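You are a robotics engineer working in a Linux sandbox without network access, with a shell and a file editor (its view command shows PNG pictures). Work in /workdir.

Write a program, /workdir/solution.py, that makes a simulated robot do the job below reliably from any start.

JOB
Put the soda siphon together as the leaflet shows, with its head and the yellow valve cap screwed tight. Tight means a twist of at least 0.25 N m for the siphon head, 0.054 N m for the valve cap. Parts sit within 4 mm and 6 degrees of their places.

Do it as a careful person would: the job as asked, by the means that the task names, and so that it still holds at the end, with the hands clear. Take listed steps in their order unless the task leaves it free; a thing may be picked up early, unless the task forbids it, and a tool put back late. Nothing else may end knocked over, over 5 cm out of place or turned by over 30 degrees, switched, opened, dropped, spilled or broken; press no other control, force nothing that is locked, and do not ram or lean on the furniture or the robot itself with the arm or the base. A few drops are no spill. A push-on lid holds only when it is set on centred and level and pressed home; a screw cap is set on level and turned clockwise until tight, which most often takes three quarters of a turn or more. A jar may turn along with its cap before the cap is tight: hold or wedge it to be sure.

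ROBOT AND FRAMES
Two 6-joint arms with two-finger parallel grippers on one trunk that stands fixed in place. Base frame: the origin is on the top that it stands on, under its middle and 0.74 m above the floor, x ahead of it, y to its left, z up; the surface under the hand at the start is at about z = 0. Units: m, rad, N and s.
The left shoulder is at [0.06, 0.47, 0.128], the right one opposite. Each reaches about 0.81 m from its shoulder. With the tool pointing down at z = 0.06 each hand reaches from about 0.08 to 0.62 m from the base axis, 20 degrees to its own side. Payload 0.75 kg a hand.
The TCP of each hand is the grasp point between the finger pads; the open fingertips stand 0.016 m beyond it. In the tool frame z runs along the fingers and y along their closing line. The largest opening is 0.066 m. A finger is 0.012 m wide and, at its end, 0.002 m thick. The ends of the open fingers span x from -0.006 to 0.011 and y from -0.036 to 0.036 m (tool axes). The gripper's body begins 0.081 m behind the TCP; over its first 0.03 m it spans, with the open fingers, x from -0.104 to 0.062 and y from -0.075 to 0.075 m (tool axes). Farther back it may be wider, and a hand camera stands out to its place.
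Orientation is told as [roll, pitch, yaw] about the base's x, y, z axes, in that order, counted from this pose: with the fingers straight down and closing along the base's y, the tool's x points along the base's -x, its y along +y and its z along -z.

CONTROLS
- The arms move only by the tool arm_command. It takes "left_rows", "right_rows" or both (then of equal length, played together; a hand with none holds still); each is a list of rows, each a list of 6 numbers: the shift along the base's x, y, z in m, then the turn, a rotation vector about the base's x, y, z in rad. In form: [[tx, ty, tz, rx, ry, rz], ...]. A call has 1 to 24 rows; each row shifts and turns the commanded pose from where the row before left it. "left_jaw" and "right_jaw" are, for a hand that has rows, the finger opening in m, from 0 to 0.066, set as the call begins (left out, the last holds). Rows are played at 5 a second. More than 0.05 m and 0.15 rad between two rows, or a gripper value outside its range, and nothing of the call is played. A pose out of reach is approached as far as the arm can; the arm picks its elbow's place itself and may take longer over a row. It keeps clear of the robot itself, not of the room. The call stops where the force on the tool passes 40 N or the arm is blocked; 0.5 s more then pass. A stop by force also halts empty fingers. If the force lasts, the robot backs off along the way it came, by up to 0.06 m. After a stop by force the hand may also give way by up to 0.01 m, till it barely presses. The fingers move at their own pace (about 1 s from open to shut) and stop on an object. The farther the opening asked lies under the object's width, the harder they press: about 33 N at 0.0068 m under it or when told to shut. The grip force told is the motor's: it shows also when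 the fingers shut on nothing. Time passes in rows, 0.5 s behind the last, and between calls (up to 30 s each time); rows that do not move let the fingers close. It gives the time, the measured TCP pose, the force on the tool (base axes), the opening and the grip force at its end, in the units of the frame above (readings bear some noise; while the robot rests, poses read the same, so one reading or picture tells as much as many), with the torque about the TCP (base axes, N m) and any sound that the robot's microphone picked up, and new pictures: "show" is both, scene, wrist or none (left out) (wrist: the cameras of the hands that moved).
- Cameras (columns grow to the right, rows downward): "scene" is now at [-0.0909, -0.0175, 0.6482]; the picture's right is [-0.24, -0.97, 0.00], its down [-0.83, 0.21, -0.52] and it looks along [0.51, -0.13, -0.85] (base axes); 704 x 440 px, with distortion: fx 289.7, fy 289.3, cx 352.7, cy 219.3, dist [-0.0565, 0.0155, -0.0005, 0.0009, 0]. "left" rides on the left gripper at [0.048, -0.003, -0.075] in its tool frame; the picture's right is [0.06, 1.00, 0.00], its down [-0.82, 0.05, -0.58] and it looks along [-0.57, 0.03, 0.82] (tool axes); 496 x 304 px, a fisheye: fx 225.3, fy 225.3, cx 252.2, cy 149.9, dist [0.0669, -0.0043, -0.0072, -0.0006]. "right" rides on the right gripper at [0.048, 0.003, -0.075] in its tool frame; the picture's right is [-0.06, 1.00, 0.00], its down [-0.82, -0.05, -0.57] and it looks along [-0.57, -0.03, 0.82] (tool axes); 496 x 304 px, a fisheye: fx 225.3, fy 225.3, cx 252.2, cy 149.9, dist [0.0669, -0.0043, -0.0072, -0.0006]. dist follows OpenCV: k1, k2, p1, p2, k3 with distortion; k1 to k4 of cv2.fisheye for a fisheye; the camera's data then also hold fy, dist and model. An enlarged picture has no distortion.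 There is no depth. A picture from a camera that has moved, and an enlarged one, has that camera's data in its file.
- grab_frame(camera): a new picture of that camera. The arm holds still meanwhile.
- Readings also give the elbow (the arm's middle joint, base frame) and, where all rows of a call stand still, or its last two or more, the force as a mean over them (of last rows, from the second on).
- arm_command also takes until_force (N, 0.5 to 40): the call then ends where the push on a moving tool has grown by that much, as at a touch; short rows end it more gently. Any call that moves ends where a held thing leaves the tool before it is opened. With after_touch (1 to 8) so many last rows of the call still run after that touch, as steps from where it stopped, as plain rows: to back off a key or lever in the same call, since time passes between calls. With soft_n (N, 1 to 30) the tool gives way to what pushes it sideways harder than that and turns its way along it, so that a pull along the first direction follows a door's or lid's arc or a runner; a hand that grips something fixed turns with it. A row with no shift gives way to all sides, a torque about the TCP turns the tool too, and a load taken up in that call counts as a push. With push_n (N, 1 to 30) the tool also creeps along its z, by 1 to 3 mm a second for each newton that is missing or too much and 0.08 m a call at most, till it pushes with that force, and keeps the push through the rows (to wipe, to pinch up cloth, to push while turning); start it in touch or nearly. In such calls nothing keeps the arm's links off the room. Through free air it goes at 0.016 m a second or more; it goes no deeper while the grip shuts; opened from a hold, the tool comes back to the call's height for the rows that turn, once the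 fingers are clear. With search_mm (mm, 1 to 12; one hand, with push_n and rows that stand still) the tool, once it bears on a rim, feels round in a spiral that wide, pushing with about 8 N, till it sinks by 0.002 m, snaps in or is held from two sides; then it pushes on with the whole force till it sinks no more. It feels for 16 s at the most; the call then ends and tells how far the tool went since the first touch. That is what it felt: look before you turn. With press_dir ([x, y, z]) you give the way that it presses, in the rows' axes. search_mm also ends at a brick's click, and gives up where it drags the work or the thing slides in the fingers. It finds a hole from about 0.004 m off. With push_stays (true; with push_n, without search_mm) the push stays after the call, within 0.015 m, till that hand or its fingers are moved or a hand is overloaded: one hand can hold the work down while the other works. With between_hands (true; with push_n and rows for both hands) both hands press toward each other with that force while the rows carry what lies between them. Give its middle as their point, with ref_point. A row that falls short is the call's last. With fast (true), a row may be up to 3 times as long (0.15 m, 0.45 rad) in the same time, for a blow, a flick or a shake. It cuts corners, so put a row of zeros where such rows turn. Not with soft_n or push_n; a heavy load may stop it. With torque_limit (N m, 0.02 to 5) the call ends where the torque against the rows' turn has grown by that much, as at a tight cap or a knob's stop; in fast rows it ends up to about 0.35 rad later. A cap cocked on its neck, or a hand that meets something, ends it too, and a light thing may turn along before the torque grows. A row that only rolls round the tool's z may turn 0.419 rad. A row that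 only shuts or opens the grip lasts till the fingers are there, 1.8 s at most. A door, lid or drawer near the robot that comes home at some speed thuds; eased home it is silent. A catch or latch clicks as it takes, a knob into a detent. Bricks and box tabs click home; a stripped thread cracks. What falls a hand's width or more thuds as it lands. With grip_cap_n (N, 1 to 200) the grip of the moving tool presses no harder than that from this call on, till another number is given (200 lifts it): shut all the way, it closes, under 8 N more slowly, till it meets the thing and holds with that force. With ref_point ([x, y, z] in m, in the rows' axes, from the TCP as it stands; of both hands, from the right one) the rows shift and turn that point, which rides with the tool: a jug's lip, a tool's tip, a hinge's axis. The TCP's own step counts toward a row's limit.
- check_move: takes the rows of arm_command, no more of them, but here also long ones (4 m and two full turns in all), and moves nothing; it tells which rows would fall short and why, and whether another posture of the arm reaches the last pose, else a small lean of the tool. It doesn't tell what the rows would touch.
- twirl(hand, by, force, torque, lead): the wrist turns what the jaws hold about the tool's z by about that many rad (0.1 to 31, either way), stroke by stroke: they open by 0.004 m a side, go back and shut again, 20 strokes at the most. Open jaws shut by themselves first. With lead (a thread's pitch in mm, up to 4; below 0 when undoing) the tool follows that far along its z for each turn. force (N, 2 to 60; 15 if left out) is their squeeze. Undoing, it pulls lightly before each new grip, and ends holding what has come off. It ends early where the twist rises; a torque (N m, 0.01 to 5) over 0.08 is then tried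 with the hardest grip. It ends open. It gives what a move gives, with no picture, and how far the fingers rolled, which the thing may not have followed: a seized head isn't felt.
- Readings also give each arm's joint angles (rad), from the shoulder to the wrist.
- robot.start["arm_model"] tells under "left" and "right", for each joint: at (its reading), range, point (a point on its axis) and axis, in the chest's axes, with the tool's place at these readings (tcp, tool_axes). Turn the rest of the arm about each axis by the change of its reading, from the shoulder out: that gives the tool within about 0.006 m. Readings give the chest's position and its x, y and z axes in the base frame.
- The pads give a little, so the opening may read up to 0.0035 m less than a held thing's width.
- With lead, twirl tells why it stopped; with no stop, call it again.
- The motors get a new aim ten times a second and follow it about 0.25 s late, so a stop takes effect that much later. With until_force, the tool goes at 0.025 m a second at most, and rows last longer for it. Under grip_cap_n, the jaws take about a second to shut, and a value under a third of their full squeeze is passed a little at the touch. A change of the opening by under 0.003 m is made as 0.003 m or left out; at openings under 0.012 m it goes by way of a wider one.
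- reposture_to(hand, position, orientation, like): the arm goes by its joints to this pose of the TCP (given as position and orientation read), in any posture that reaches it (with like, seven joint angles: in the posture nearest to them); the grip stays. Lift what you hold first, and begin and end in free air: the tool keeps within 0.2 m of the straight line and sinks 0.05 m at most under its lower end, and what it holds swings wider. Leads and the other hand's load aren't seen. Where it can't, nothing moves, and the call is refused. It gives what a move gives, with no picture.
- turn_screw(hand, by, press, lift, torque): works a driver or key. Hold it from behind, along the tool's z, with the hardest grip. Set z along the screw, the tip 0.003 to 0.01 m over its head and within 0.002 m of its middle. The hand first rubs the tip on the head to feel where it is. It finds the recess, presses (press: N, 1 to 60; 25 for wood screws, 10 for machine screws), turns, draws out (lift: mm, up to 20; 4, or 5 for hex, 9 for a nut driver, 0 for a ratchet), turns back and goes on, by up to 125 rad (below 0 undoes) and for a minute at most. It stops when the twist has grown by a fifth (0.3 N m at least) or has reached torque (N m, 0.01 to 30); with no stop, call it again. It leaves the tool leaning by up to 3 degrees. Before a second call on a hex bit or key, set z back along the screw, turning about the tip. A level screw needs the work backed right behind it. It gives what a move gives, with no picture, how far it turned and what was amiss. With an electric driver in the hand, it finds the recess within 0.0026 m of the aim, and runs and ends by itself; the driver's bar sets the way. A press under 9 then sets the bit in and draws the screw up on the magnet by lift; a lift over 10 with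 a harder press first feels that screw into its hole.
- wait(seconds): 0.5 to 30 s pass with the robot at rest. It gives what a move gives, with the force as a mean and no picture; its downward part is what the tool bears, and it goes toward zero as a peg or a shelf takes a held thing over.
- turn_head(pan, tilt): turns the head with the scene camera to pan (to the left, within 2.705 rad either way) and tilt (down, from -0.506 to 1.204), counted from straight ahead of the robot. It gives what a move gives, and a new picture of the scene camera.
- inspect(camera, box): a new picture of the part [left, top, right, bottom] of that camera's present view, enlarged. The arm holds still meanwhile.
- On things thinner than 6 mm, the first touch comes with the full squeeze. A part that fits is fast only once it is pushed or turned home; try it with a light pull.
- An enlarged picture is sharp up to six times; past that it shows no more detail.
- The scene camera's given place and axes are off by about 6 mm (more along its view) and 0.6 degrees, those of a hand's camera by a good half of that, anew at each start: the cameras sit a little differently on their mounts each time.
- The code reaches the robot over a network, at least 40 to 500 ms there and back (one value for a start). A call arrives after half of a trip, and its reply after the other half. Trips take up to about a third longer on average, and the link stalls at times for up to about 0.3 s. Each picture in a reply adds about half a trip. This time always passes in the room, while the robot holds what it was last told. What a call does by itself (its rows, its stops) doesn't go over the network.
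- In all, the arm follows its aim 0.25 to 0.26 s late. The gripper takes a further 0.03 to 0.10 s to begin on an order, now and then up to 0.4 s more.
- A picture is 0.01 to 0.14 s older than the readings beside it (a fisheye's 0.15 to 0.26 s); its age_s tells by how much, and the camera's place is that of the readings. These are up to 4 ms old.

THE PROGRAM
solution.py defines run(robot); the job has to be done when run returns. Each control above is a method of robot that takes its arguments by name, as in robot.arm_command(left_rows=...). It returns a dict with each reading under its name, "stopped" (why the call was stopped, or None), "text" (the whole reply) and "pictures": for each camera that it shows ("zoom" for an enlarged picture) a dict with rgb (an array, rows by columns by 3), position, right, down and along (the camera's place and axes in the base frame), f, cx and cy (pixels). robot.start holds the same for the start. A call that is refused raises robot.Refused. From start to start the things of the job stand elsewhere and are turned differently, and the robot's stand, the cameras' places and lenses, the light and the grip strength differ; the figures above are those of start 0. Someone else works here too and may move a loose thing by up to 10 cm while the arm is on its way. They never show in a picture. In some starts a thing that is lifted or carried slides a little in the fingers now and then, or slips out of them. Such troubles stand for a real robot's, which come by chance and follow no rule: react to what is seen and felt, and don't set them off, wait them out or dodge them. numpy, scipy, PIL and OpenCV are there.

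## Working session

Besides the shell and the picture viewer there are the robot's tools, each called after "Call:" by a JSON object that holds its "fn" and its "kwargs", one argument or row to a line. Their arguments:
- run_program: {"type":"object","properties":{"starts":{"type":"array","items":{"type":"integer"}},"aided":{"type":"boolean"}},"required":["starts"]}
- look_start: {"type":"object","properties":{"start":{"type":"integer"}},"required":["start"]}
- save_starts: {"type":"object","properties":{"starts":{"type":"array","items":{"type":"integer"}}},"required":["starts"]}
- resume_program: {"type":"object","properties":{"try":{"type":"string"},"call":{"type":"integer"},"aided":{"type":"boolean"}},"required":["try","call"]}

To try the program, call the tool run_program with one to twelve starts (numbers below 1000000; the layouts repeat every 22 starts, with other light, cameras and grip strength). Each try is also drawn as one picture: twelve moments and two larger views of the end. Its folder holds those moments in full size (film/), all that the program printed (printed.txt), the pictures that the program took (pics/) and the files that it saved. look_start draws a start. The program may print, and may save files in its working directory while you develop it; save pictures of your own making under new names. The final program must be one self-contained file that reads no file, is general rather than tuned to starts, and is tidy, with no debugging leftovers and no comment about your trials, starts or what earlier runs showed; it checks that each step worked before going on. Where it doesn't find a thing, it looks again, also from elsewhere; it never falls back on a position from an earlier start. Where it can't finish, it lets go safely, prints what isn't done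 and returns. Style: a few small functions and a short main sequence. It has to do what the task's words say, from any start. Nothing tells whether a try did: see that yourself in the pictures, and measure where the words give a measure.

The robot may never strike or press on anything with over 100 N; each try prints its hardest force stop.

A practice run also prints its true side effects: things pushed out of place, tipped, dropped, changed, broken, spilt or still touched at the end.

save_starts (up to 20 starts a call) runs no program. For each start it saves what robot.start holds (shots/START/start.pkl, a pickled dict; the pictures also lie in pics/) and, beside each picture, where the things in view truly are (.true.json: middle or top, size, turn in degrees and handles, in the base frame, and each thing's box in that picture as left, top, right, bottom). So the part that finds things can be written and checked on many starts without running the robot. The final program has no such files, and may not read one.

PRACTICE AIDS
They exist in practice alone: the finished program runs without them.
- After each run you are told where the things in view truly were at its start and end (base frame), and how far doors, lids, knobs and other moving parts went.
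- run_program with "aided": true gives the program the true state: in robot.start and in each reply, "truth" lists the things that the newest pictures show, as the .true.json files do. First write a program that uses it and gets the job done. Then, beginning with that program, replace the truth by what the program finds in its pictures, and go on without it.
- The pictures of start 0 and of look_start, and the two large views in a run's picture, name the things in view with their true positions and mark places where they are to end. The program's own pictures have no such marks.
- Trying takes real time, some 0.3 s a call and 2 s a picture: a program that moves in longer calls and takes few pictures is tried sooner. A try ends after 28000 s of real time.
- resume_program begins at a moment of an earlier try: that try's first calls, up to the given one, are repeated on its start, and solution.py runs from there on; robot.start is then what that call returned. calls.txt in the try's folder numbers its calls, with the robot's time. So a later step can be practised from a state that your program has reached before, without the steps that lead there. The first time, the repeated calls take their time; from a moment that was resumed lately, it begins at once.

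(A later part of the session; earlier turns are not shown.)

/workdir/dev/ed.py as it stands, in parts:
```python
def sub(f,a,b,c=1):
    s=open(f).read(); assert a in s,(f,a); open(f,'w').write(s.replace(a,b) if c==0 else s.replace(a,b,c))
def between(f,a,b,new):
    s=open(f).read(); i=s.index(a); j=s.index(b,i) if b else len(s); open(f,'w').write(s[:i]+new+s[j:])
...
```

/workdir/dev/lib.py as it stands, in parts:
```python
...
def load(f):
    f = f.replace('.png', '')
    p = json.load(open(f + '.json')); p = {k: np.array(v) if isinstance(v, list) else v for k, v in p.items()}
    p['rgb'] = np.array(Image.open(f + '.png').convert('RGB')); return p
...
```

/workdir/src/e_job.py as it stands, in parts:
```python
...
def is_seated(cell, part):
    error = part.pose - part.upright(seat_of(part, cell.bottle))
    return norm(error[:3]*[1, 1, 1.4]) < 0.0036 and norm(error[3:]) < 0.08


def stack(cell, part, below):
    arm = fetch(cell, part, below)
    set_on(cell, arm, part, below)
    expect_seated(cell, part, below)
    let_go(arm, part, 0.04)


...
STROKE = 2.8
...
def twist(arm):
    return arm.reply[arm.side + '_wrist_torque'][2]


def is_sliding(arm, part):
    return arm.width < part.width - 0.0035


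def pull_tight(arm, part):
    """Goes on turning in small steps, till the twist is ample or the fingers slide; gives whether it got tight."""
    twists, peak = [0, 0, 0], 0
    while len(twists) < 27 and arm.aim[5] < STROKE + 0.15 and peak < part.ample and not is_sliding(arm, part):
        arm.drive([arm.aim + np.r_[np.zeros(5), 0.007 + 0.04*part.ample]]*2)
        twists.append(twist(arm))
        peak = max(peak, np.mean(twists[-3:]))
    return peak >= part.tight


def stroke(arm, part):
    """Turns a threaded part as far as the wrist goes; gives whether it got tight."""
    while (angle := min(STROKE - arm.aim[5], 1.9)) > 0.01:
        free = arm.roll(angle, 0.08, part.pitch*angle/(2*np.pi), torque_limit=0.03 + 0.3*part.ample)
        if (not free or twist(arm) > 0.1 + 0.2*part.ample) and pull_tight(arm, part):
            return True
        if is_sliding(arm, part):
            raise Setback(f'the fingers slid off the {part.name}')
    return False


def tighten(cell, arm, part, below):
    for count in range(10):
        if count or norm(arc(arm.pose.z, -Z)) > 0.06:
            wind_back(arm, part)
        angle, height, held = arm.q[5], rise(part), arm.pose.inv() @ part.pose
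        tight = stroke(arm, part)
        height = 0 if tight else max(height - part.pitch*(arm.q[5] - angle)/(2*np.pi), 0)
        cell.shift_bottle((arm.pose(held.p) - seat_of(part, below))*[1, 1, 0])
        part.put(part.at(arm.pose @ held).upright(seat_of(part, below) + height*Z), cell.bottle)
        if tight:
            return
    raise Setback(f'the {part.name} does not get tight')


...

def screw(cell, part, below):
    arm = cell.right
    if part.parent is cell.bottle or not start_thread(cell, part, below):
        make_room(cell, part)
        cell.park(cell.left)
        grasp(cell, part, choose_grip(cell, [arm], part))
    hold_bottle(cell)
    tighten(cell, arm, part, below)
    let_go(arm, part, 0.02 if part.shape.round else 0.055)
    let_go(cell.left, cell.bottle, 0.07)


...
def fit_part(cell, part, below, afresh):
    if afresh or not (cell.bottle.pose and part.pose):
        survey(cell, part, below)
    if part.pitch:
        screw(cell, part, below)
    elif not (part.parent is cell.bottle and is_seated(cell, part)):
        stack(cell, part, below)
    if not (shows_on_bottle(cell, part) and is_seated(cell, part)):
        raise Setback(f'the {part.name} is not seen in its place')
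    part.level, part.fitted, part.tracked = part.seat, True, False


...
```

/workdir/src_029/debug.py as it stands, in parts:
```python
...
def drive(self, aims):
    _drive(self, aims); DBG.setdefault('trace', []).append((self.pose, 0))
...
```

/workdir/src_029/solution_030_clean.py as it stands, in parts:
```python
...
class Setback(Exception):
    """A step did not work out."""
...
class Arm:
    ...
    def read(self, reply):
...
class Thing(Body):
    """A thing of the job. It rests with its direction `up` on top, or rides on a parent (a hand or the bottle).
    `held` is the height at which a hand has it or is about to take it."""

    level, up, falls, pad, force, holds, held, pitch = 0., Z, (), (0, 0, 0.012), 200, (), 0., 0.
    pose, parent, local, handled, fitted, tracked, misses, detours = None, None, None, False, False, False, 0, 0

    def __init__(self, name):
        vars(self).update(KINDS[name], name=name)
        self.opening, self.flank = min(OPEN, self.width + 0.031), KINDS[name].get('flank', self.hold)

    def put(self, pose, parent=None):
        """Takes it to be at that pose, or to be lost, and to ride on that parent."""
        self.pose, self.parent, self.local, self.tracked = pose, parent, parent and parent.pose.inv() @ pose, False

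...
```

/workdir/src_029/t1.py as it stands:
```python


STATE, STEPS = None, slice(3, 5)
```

```bash
cd /workdir; cmp solution.py src_029/solution_030_clean.py && echo same; ls runs/030_start501 runs/030_start501/film; ls runs/030_start501/pics | wc -l; head -c 1500 runs/030_start501/calls.txt; df -h /workdir | tail -1
```

```text
same
runs/030_start501:
calls.txt
film
film.png
pics
printed.txt
solution.py

runs/030_start501/film:
00_0s.png
01_30s.png
02_65s.png
03_137s.png
04_224s.png
05_359s.png
06_528s.png
07_650s.png
08_804s.png
09_1062s.png
10_1316s.png
11_1564s.png
368
1 1.1 s turn_head
2 3.1 s arm_command
3 7.8 s arm_command
4 9.6 s arm_command
5 9.7 s inspect
6 11.8 s arm_command
7 11.9 s inspect
8 14.1 s arm_command
9 20.1 s arm_command
10 21.8 s arm_command
11 21.9 s inspect
12 24.1 s arm_command
13 24.1 s inspect
14 26.9 s wait
15 27.0 s grab_frame
16 27.1 s inspect
17 27.5 s grab_frame
18 27.6 s inspect
19 28.3 s inspect
20 29.3 s inspect
21 29.6 s grab_frame
22 29.8 s inspect
23 31.7 s inspect
24 35.7 s inspect
25 38.0 s grab_frame
26 38.1 s inspect
27 38.5 s grab_frame
28 38.6 s inspect
29 38.9 s grab_frame
30 39.0 s inspect
31 40.4 s arm_command
32 48.0 s arm_command
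33 52.8 s arm_command
34 53.8 s wait
35 53.9 s inspect
36 55.0 s arm_command
37 55.7 s arm_command
38 56.5 s arm_command
39 57.3 s arm_command
40 58.0 s arm_command
41 58.8 s arm_command
42 59.6 s arm_command
43 60.3 s arm_command
44 61.1 s arm_command
45 61.9 s arm_command
46 62.9 s wait
47 63.0 s inspect
48 64.0 s arm_command
49 64.8 s arm_command
50 65.5 s arm_command
51 66.3 s arm_command
52 67.0 s arm_command
53 67.8 s arm_command
54 68.6 s arm_command
55 69.3 s arm_command
56 70.1 s arm_command
57 71.2 s wait
58 71.2 s inspect
59 72.2 s arm_command
60 73.0 s arm_command
61 75.5 s arm_command
62 76.5 s arm_command
63 77.3 s arm_command
64 78.1 s arm_command
65 78.8 s arm_command
66 79.6 s arm_command
67 80.4 s arm_command
68 81.1 s arm_command
69 82.1 s arm_command
70 83.2 s wait
71 83.2 s inspect
72 91.1 s arm_command
73 96.5 s arm_command
74 97.6 s arm_command
7/dev/vda        252G  6.8G   75G   9% /
```

View /workdir/runs/030_start501/film.png

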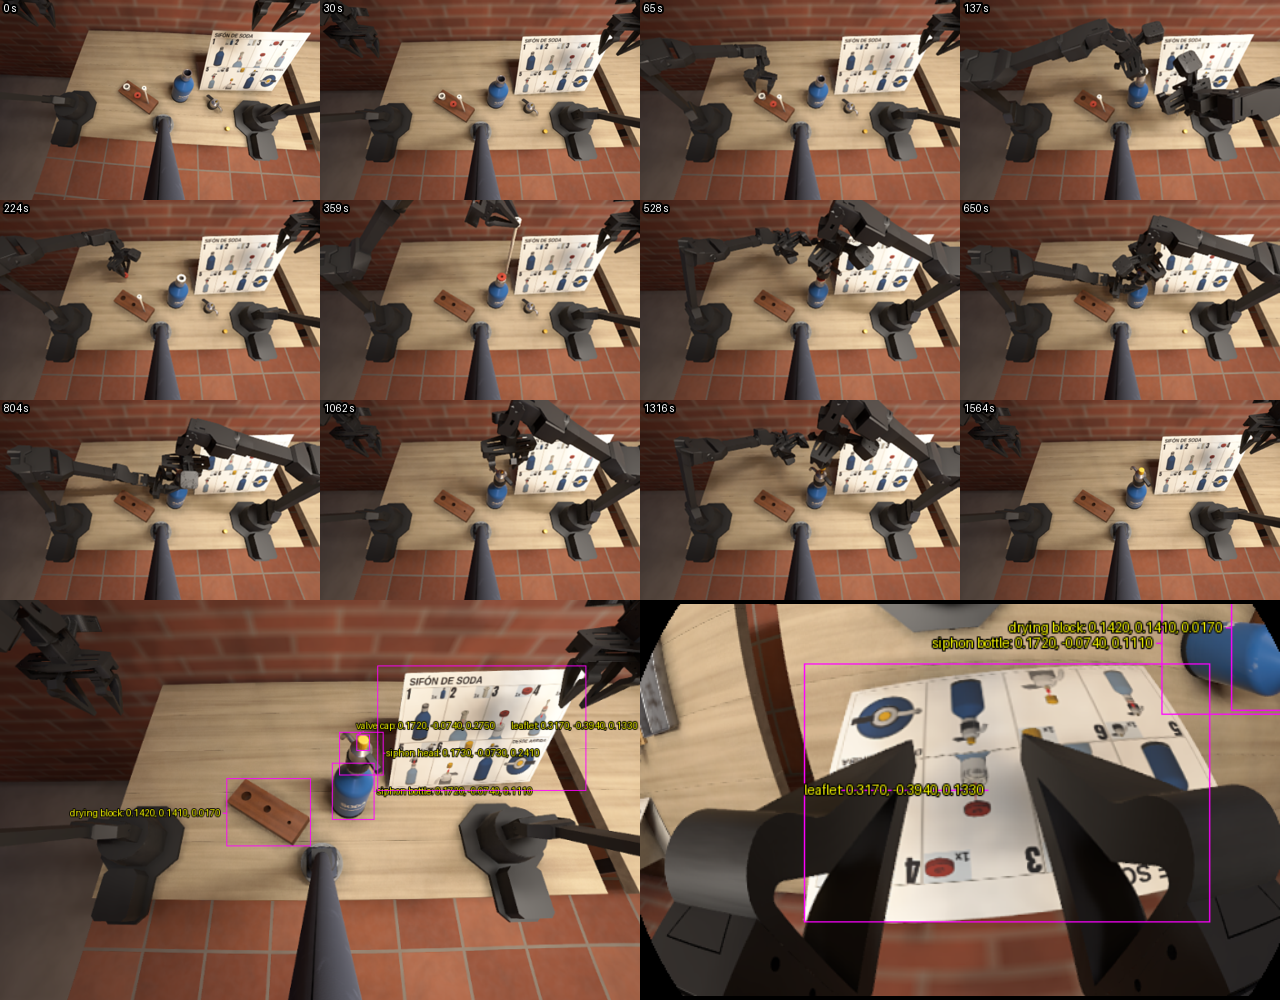

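```bash
cd /workdir && awk '$2>640 && $2<1200 {printf "%s:%d%s ", $1,$2,substr($4,1,1)}' runs/030_start501/calls.txt | fold -w 220; echo; ls runs/030_start501/pics | grep png | tr '\n' ' ' | cut -c1-200; cat dev/sh.py
```

```text
473:640a 474:641a 475:642a 476:644a 477:650a 478:655a 479:660a 480:662a 481:664a 482:670a 483:672a 484:674a 485:675a 486:676a 487:676a 488:679a 489:684a 490:690a 491:691a 492:694a 493:699a 494:704a 495:707a 496:707a 497:
708a 498:709a 499:711a 500:717a 501:722a 502:727a 503:729a 504:731a 505:736a 506:738a 507:741a 508:742a 509:743a 510:743a 511:744a 512:746a 513:752a 514:758a 515:759a 516:760a 517:762a 518:768a 519:773a 520:775a 521:776a
 522:777a 523:777a 524:780a 525:782a 526:783a 527:784a 528:785a 529:786a 530:787a 531:788a 532:789a 533:790a 534:791a 535:792a 536:793a 537:794a 538:795a 539:795a 540:796a 541:797a 542:798a 543:799a 544:800a 545:801a 546
:802a 547:804a 548:807a 549:809a 550:813a 551:814w 552:814i 553:814i 554:815i 555:828w 556:828i 557:828i 558:828i 559:842w 560:850a 561:855a 562:856a 563:863a 564:869a 565:870a 566:871w 567:871i 568:875i 569:877a 570:884
a 571:889a 572:890w 573:890i 574:893w 575:894i 576:894i 577:904a 578:909a 579:910w 580:910i 581:911a 582:919a 583:922a 584:924w 585:924i 586:925a 587:925a 588:926a 589:927a 590:928a 591:929a 592:929a 593:931w 594:931i 59
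5:932a 596:932a 597:933a 598:934a 599:935a 600:936a 601:937a 602:937a 603:938a 604:939w 605:939i 606:942a 607:943a 608:951a 609:956a 610:957w 611:957i 612:961a 613:962a 614:963a 615:963a 616:964a 617:965a 618:966a 619:96
7w 620:967i 621:971a 622:971a 623:972a 624:973a 625:974a 626:975a 627:975a 628:976a 629:977a 630:978w 631:978i 632:981a 633:982a 634:982a 635:985a 636:986a 637:987a 638:987a 639:988a 640:989a 641:990a 642:991a 643:992a 6
44:993a 645:994a 646:995a 647:996a 648:997a 649:998a 650:999a 651:1000a 652:1001a 653:1002a 654:1003a 655:1004a 656:1005a 657:1006a 658:1007a 659:1008a 660:1009a 661:1010a 662:1014a 663:1015a 664:1019a 665:1020w 666:1020
i 667:1021i 668:1021i 669:1035w 670:1035i 671:1035i 672:1035i 673:1050w 674:1057a 675:1062a 676:1069a 677:1075a 678:1076a 679:1077w 680:1077i 681:1080i 682:1082a 683:1089a 684:1094a 685:1095w 686:1095i 687:1098w 688:1098
i 689:1098i 690:1108a 691:1113a 692:1114w 693:1114i 694:1115a 695:1122a 696:1126a 697:1127w 698:1127i 699:1128a 700:1129a 701:1130a 702:1131a 703:1131a 704:1132a 705:1133a 706:1134w 707:1134i 708:1135a 709:1136a 710:1137
a 711:1137a 712:1138a 713:1139a 714:1140a 715:1140a 716:1141a 717:1142w 718:1142i 719:1144a 720:1145a 721:1147a 722:1148a 723:1155a 724:1160a 725:1161w 726:1161i 727:1165a 728:1166a 729:1167a 730:1167a 731:1168a 732:1169
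a 733:1170a 734:1171a 735:1171a 736:1172a 737:1173w 738:1173i 739:1175a 740:1176a 741:1177a 742:1178a 743:1179a 744:1179a 745:1180a 746:1181a 747:1182a 748:1183w 749:1183i 750:1188a 751:1189a 752:1190a 753:1191a 754:1192
a 755:1193a 756:1194a 757:1195a 758:1196a 759:1197a 760:1198a 761:1199a 
000_left.png 000_right.png 000_scene.png 001_scene.png 006_zoom.png 008_zoom.png 014_zoom.png 016_zoom.png 019_scene.png 020_zoom.png 021_scene.png 022_zoom.png 023_zoom.png 024_zoom.png 025_scene.png
import sys,cv2,numpy as np
cols,size=int(sys.argv[1]),int(sys.argv[2]); ims=[cv2.imread(f) for f in sys.argv[3:]]
W=np.zeros((size*((len(ims)+cols-1)//cols),size*cols,3),np.uint8)
for k,i in enumerate(ims):
    s=size/max(i.shape[:2]); i=cv2.resize(i,None,fx=s,fy=s,interpolation=cv2.INTER_AREA)[:size,:size]; W[k//cols*size:,k%cols*size:][:i.shape[0],:i.shape[1]]=i
cv2.imwrite('/workdir/v/m.png',W)
```

```bash
cd /workdir && cat > dev/pics.py <<'E'
import sys,glob,subprocess
run=sys.argv[1]; want=[int(a) for a in sys.argv[4:]]
calls=[int(l.split()[0]) for l in open(f'/workdir/runs/{run}/calls.txt') if 'inspect' in l]
pics=sorted(glob.glob(f'/workdir/runs/{run}/pics/*_zoom.png'),key=lambda f:int(f.split('/')[-1].split('_')[0]))
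print(len(calls),len(pics))
m=dict(zip(calls,pics))
subprocess.run(['python3','/workdir/dev/sh.py',sys.argv[2],sys.argv[3],*[m[w] for w in want]])
E
python3 dev/pics.py 030_start501 6 260 552 553 554 556 557 558 571 2>&1 | tail -1;  python3 dev/pics.py 030_start501 6 260 552 553 554 556 557 558 666 667 668 670 671 672; awk '$2>1199 && $2<1260 {printf "%s:%d%s ", $1,$2,substr($4,1,1)}' runs/030_start501/calls.txt | fold -w 220
```

```text
KeyError: 571
174 174
761:1199a 762:1200a 763:1201a 764:1202a 765:1203a 766:1204a 767:1205a 768:1209a 769:1210a 770:1214a 771:1215w 772:1215i 773:1216i 774:1216i 775:1230a 776:1235a 777:1236a 778:1243a 779:1249a 780:1251a 781:1252w 782:1252i 
783:1253a 784:1254a 785:1255a 786:1255a 787:1256a 788:1257a 789:1258a 790:1258a 791:1259a 
```

View /workdir/v/m.png

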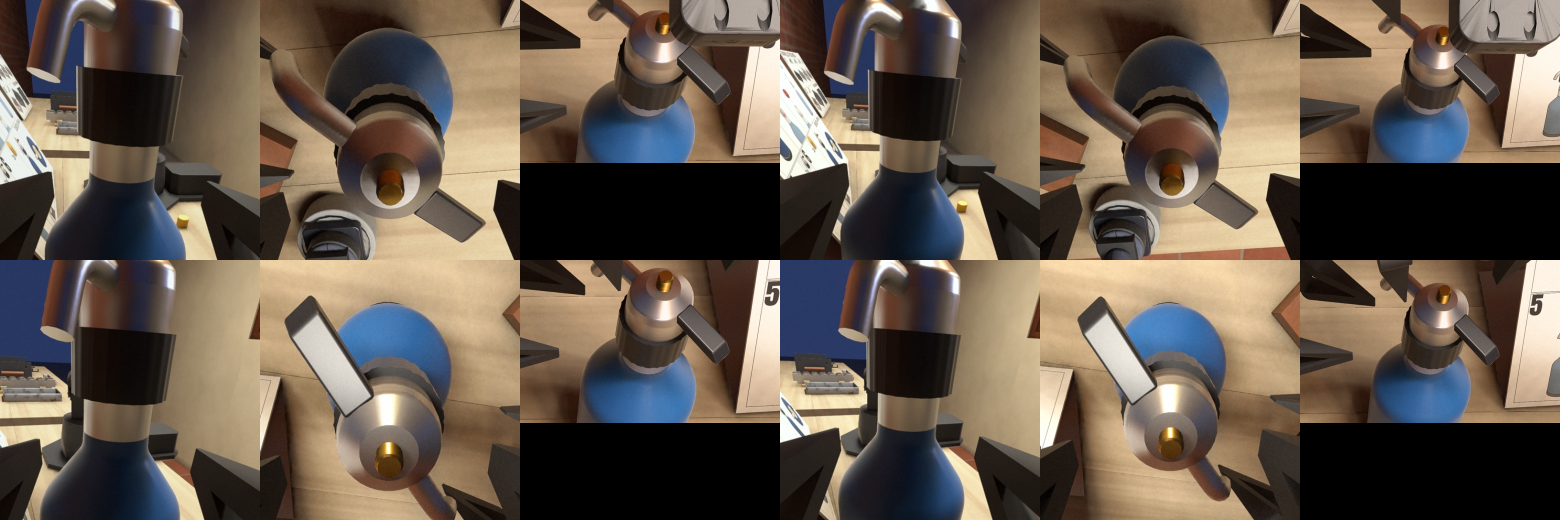

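View /workdir/runs/030_start509/film.png

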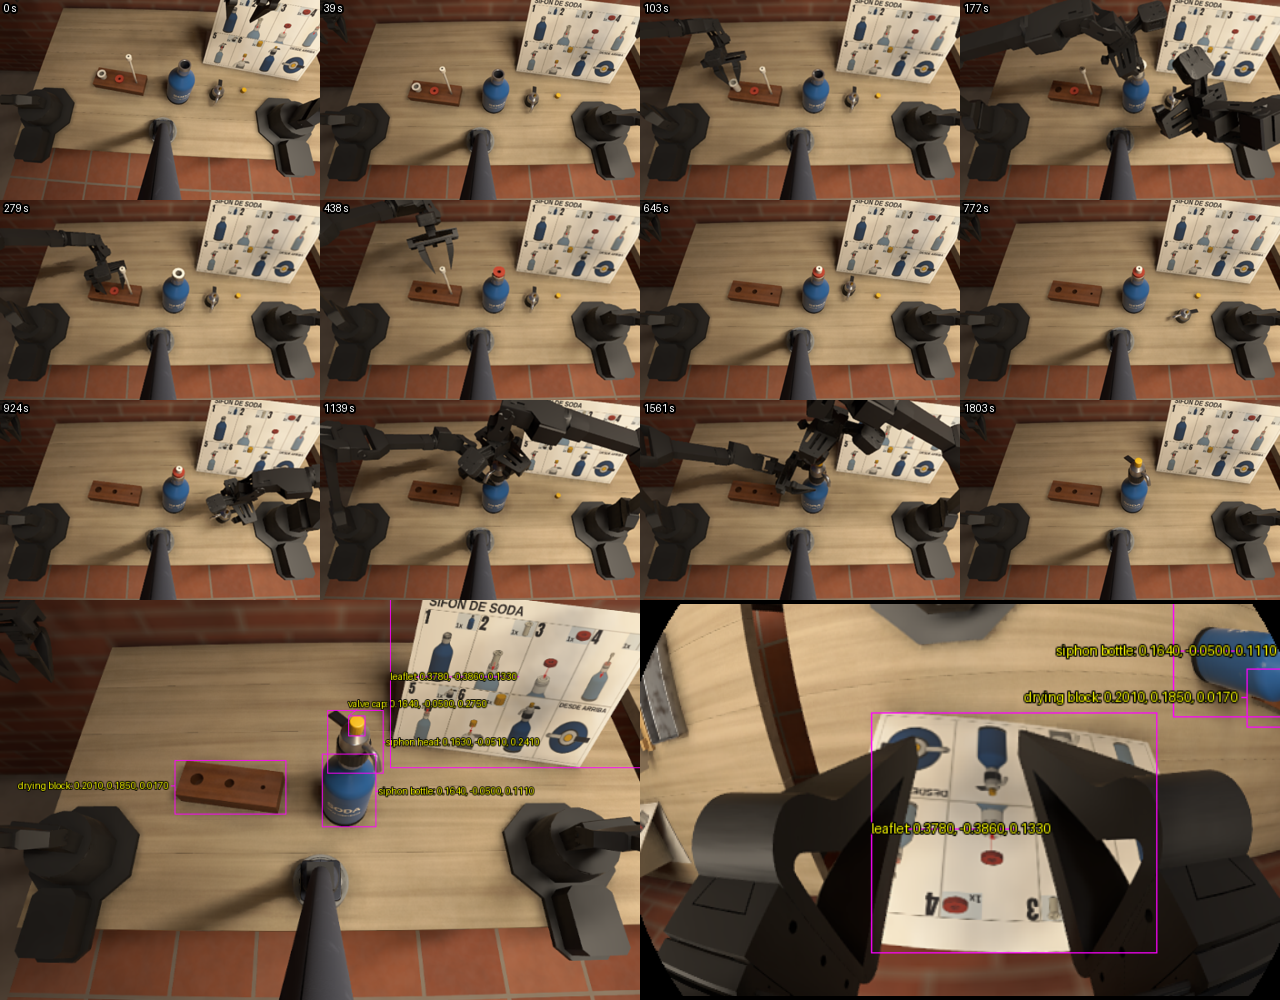

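View /workdir/runs/030_start502/film.png

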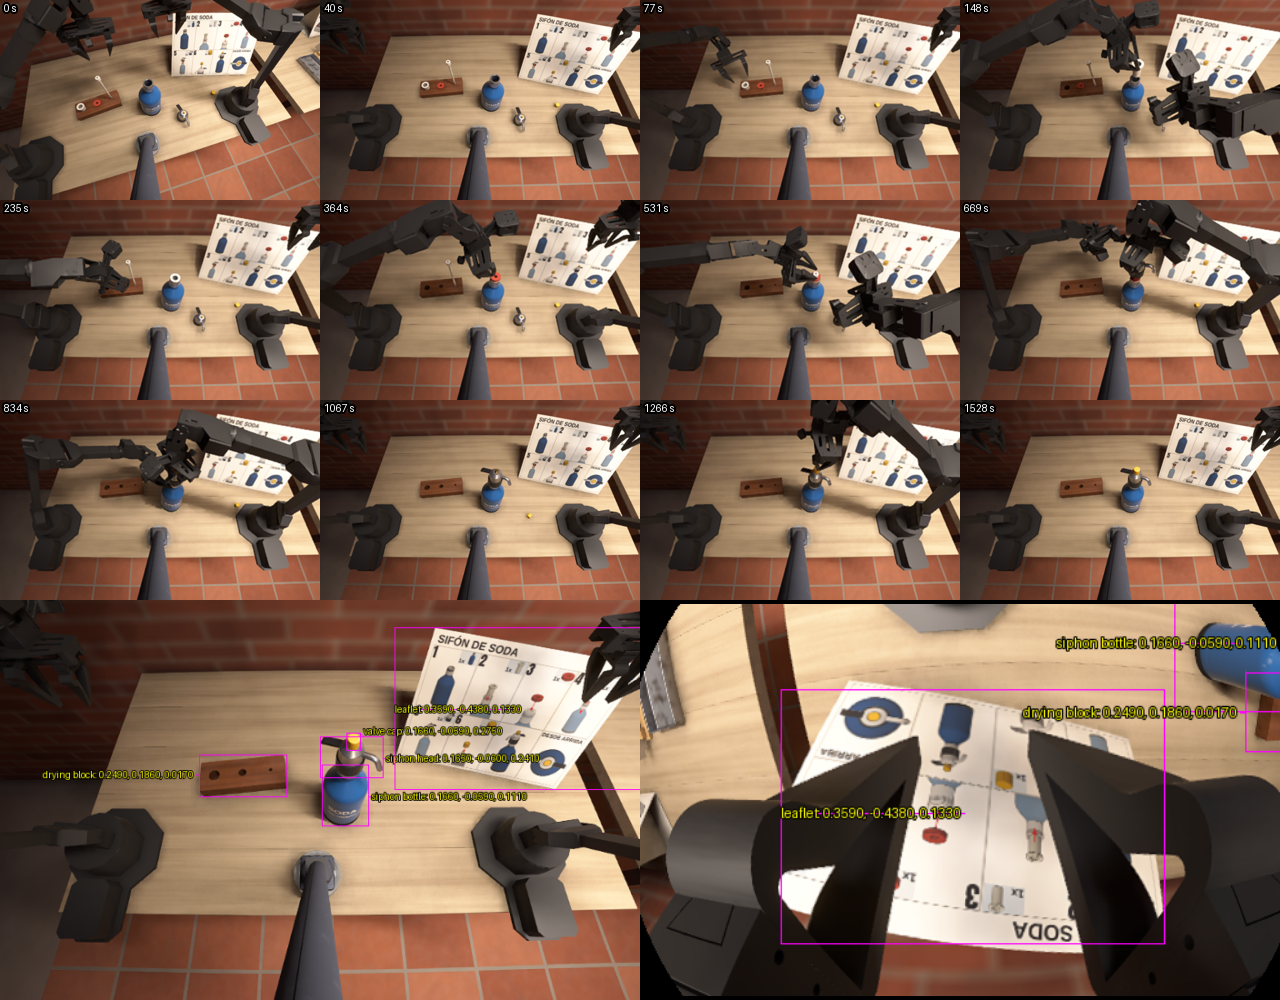

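```bash
cd /workdir && for r in runs/02[7-9]_*; do echo "== $r"; grep -B1 -E "\] seated" $r/log.txt | grep -E "see " | sed -E 's/^\[ *([0-9]+)[^]]*\]/\1/; s/ d[0-9.]+\/[0-9]+//g; s/\|.*//; s/[lrs]\.bot [0-9\/-]+,? ?//g' | cut -c1-150; done | head -90
```

```text
== runs/027_start300
125   see l.sle 88/216, r.sle 60/213, s.sle 84/178,  
214   see l.rin 97/186, r.rin 91/179, s.rin 92/193,  
348   see l.rin 93/104, r.rin 90/126, s.rin 98/153, l.tub 77/85, r.tub 76/102, s.tub 74/105  
610   see l.hea 66/325, r.hea 70/419, s.hea 77/372,  
905   see l.hea 68/295, r.hea 69/231, s.hea 80/352, l.cap 79/46, r.cap 96/45, s.cap 39/39, s.cap 47/39  
== runs/027_start308
139   see l.sle 87/211, r.sle 81/209, s.sle 74/182,  
222   see l.rin 95/181, r.rin 93/183, s.rin 79/160,  
369   see l.rin 91/101, r.rin 96/117, s.rin 95/137, l.tub 76/85, r.tub 69/98, s.tub 85/103  
566   see l.hea 56/258, r.hea 77/433, s.hea 87/433,  
739   see l.hea 60/324, r.hea 84/243, s.hea 80/385, l.cap 68/60, r.cap 90/52, s.cap 60/39  
== runs/027_start309
137   see l.sle 88/215, r.sle 63/212, s.sle 80/190,  
219   see l.rin 79/194, r.rin 96/177, s.rin 82/175,  
363   see l.rin 92/111, r.rin 90/126, s.rin 91/153, l.tub 68/87, r.tub 59/101, s.tub 84/102  
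553   see l.hea 65/279, r.hea 75/408, s.hea 73/435,  
723   see r.hea 74/269, s.hea 74/356, r.cap 70/54, s.cap 41/42, s.cap 55/40  
== runs/027_start313
138   see l.sle 83/205, r.sle 87/208, s.sle 91/207,  
218   see l.rin 92/181, r.rin 95/178, s.rin 95/190,  
350   see l.rin 97/105, r.rin 93/120, s.rin 92/144, l.tub 76/81, r.tub 79/98, s.tub 82/107  
554   see l.hea 62/264, r.hea 87/434, s.hea 86/475,  
744   see r.hea 84/253, s.hea 85/395, r.cap 75/47, s.cap 75/46,  
== runs/027_start317
134   see l.sle 87/222, r.sle 69/206, s.sle 71/178,  
217   see l.rin 95/189, r.rin 96/184, s.rin 90/193,  
355   see l.rin 94/108, r.rin 96/125, s.rin 86/144, l.tub 73/82, r.tub 70/98, s.tub 81/100  
542   see l.hea 58/308, r.hea 78/405, s.hea 80/402,  
700   see l.hea 61/339, r.hea 84/232, s.hea 77/368, l.cap 83/45, r.cap 89/52, s.cap 74/42  
== runs/027_start328
131   see l.sle 93/202, r.sle 81/211, s.sle 80/154,  
363   see l.rin 97/177, r.rin 97/174, s.rin 83/149,  
512   see l.rin 91/105, r.rin 96/118, s.rin 95/140, l.tub 75/70, r.tub 71/103, s.tub 83/111  
782   see l.hea 66/281, r.hea 81/427, s.hea 75/433,  
957   see l.hea 70/364, r.hea 75/266, s.hea 73/362, l.cap 75/44, r.cap 97/51, s.cap 45/44  
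== runs/028_start400
126   see l.sle 79/230, r.sle 75/209, s.sle 80/255,  
212   see l.rin 88/194, r.rin 90/174, s.rin 93/201,  
342   see l.rin 93/117, r.rin 90/116, s.rin 95/159, l.tub 68/90, r.tub 56/98, s.tub 84/102  
754   see l.hea 61/203, r.hea 78/388, s.hea 79/436,  
1027   see r.hea 78/244, s.hea 76/352, r.cap 93/48, s.cap 88/59  
== runs/028_start401
130   see l.sle 84/217, r.sle 81/206, s.sle 72/183,  
212   see l.rin 96/189, r.rin 96/177, s.rin 92/203,  
349   see l.rin 88/105, r.rin 92/123, s.rin 91/133, l.tub 72/79, r.tub 81/102, s.tub 83/104  
== runs/028_start402
124   see l.sle 91/223, r.sle 51/211, s.sle 73/185,  
206   see l.rin 96/196, r.rin 94/182, s.rin 80/164,  
350   see l.rin 87/108, r.rin 96/118, s.rin 90/143, l.tub 71/88, r.tub 59/104, s.tub 83/106  
709   see l.hea 69/241, r.hea 81/404, s.hea 78/408,  
== runs/028_start403
122   see l.sle 89/218, r.sle 83/210, s.sle 36/28, s.sle 43/27  
197   see l.rin 97/193, r.rin 94/179,  
347   see l.rin 91/108, r.rin 93/123, s.rin 94/147, l.tub 74/93, r.tub 82/99, s.tub 84/102  
== runs/029_start404
== runs/029_start405
548   see l.hea 68/226, r.hea 83/412, s.hea 76/343,  
865   see l.hea 54/228, r.hea 78/237, s.hea 77/345, l.cap 70/41, r.cap 90/48, s.cap 63/49,  
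== runs/029_start406
== runs/029_start407
591   see l.hea 69/247, r.hea 73/424, s.hea 88/370,  
1159   see l.hea 72/305, r.hea 77/263, s.hea 82/340, l.cap 77/39, r.cap 100/48, s.cap 53/38  
```

```bash
cd /workdir && awk '$2>290 && $2<640 {printf "%s:%d%s ", $1,$2,substr($4,1,1)}' runs/030_start503/calls.txt | sed -E 's/( [0-9]+:[0-9]+a)+( [0-9]+:[0-9]+a)/ ..\2/g' | fold -w 220; python3 - <<'E'
import pickle, glob, numpy as np
for f in sorted(glob.glob('runs/02[6-9]_*/log.pkl')):
    L=pickle.load(open(f,'rb'))
    c=[r['right_wrist_torque'][2] for n,k,r in L if 'torque_limit' in k and r['right_grip_width']<0.03 and not r['stopped']]
    h=[r['right_wrist_torque'][2] for n,k,r in L if 'torque_limit' in k and r['right_grip_width']>0.03 and not r['stopped']]
    if h: print(f[5:17], 'head %.3f'%np.median(h), 'cap %.3f'%np.median(c or [0]), len(c))
E
```

```text
190:291a 191:292w 192:292i 193:292i 194:293i .. 196:298a 197:299w 198:299i 199:299i 200:299i .. 216:317a 217:318w 218:318i 219:319i 220:319i .. 222:327a 223:328w 224:328i 225:328i 226:329i .. 231:352a 232:354w 233:354i .
. 240:360a 241:361w 242:361i .. 251:369a 252:370w 253:370i .. 263:380a 264:382w 265:382i .. 270:407a 271:408w 272:408i 273:409w 274:410i 275:411w 276:411i 277:411i 278:414a 279:415w 280:415i 281:416i .. 285:421a 286:422w
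 287:422i 288:423i .. 293:428a 294:429w 295:430i 296:430i .. 299:433a 300:434w 301:434i 302:435i .. 305:439a 306:440w 307:440i 308:441i .. 311:444a 312:445w 313:445i 314:446i .. 318:450a 319:451w 320:451i 321:451i .. 326
:457a 327:458w 328:458i 329:459i 330:461w 331:462i 332:465w .. 351:505a 352:506w 353:506i 354:508w 355:508i 356:509w 357:509i .. 364:542a 365:543w 366:543i 367:545w 368:545i 369:546w 370:547i 371:547i 372:550a 373:551w 3
74:551i 375:551i .. 387:563a 388:564w 389:564i 390:564i .. 401:574a 402:576w 403:576i 404:576i .. 422:592a 423:594w 424:594i 425:594i .. 436:604a 437:605w 438:605i 439:606i 440:606i .. 447:615a 448:616w 449:616i 450:617i
 451:617i .. 453:625a 454:626w 455:626i 456:626i 457:627i 458:636a 026_start221 head 0.075 cap 0.040 16
026_start224 head 0.060 cap 0.020 13
026_start227 head 0.070 cap 0.040 10
026_start233 head 0.080 cap 0.045 10
026_start241 head 0.080 cap 0.020 10
027_start300 head 0.060 cap 0.030 11
027_start308 head 0.055 cap 0.055 10
027_start309 head 0.075 cap 0.030 10
027_start313 head 0.055 cap 0.035 10
027_start317 head 0.080 cap 0.050 10
027_start328 head 0.065 cap 0.040 10
028_start400 head 0.060 cap 0.040 11
028_start402 head 0.070 cap 0.000 0
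029_start405 head 0.080 cap 0.050 10
029_start407 head 0.075 cap 0.030 10
```

```bash
cd /workdir && python3 dev/pics.py 030_start503 6 260 272 274 276 277 280 281 287 288 295 296 301 302 307 308 313 314 320 321 328 329 331 353 355 357
```

```text
163 163
```

View /workdir/v/m.png

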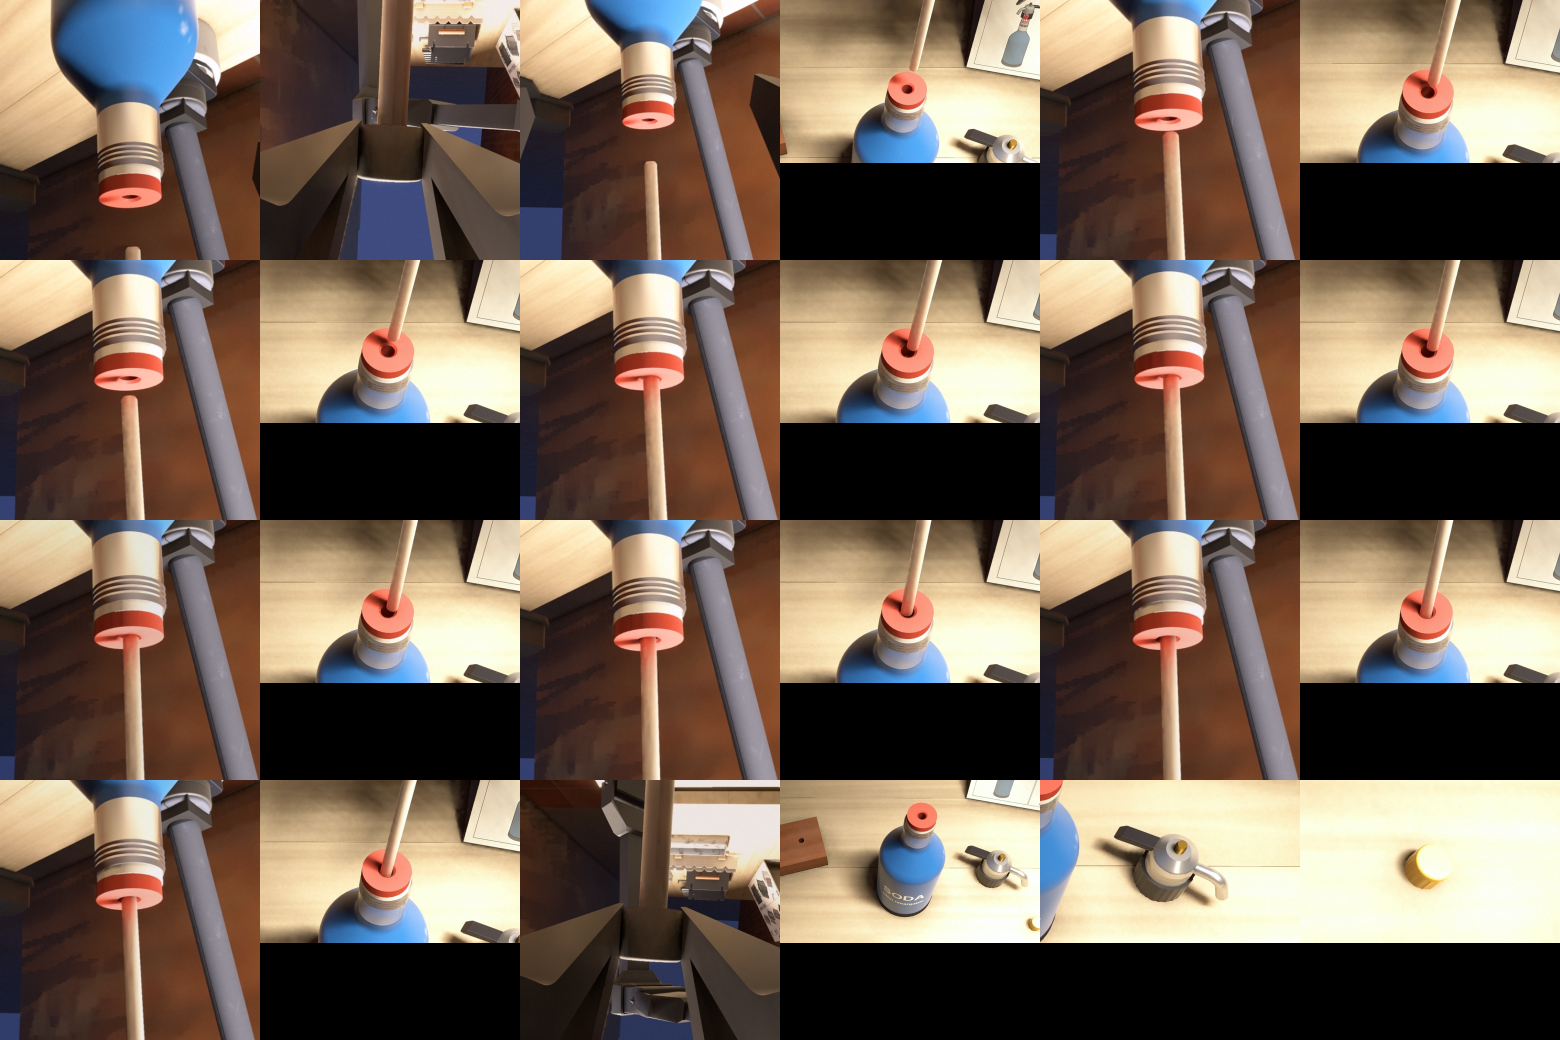

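```bash
cd /workdir && python3 - <<'E'
exec(open('dev/ed.py').read())
between(J,"def pull_tight(","def stroke(",'''def pull_tight(arm, part):
    """Goes on turning in small steps, and a few more once it is tight, unless the twist is ample or the fingers slide;
    gives whether it got tight."""
    twists, peak, steps = [0, 0, 0], 0, 24
    while steps and arm.aim[5] < STROKE + 0.15 and peak < part.ample and not is_sliding(arm, part):
        arm.drive([arm.aim + np.r_[np.zeros(5), 0.007 + 0.04*part.ample]]*2)
        twists.append(twist(arm))
        peak = max(peak, np.mean(twists[-3:]))
        steps = min(steps - 1, 4) if peak >= part.tight else steps - 1
    return peak >= part.tight


''')
sub(J,"""        tight = stroke(arm, part)
        height = 0 if tight else max(""","""        part.wound = stroke(arm, part)
        height = 0 if part.wound else max(""")
sub(J,"""        if tight:
            return
    raise Setback(f'the {part.name} does not get tight')""","""        if part.wound:
            return
    raise Setback(f'the {part.name} does not get tight')""")
sub(J,"""def screw(cell, part, below):
    arm = cell.right
""","""def screw(cell, part, below):
    arm, part.wound = cell.right, False
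""")
sub(J,"""    if part.pitch:
        screw(cell, part, below)
    elif not (part.parent is cell.bottle and is_seated(cell, part)):
        stack(cell, part, below)
""","""    if part.pitch and not part.wound or part.parent is not cell.bottle or not is_seated(cell, part):
        (screw if part.pitch else stack)(cell, part, below)
""")
sub(D,"""    pose, parent, local, handled, fitted, tracked, misses, detours = None, None, None, False, False, False, 0, 0
""","""    pose, parent, local, misses, detours = None, None, None, 0, 0
    tracked = handled = wound = fitted = False
""")
sub(D,"""    `held` is the height at which a hand has it or is about to take it.\"\"\"""","""    `held` is the height at which a hand has it or is about to take it; `wound` tells that it was felt to be tight.\"\"\"""")
E
grep -n "def find_on_bottle" -A16 src/e_job.py; ./build.sh src/e_job.py src/t1.py src/debug.py; cat src/t1.py; export OMP_NUM_THREADS=1 OPENBLAS_NUM_THREADS=1; python3 dev/dryall.py 3 12 2>&1 | cut -c1-250
```

```text
452:def find_on_bottle(cell, part, below):
453-    """Looks from two sides whether a part is on the bottle, however it is turned there; if not, it counts as lost."""
454-    for arm, tilt in (cell.left, -1.9), (cell.right, 0.7):
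455-        expect_seated(cell, part, below)
456-        if not part.shape.round and (view := cell.scene.zoom(part.pose([0.04*Z]), 0.07)):
457-            trials = [scatter(view, part.at(part.pose.moved(0.003*Z, spin*Z)), 0.01, 0, 4, 2) for spin in SPINS]
458-            part.put(part.at(max(sum(trials, []), key=lambda trial: trial[0])[1]).upright(part.pose.p), cell.bottle)
459-        watch(cell, arm, cell.other(arm).pose, tilt)
460-        shown = shows_on_bottle(cell, part)
461-        cell.park(arm)
462-        if shown:
463-            return
464-    part.put(None)
465-
466-
467-def survey(cell, part, below):
468-    """Starts over: finds everything anew and frees the hands, unless the part is well held and has had but few misses."""
1673 solution.py


STATE, STEPS = None, slice(0, 5)
3: t388 cpu 72 route 50 bottle moved [ 0. -0.] [] sleeve:53/155/314 ring:52/136/280 tube:41/314/478 head:44/158/290 cap:54/169/319
   sleeve l0@0.6, ring l3@0.5, tube l0@1.0, head r2@0.0, cap r4@0.0
12: t389 cpu 73 route 50 bottle moved [-0. -0.] [] sleeve:59/156/302 ring:59/152/263 tube:45/308/471 head:76/133/288 cap:81/155/315
   sleeve l0@0.6, ring l3@0.5, tube l0@1.0, head r2@0.0, cap r4@0.0
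```

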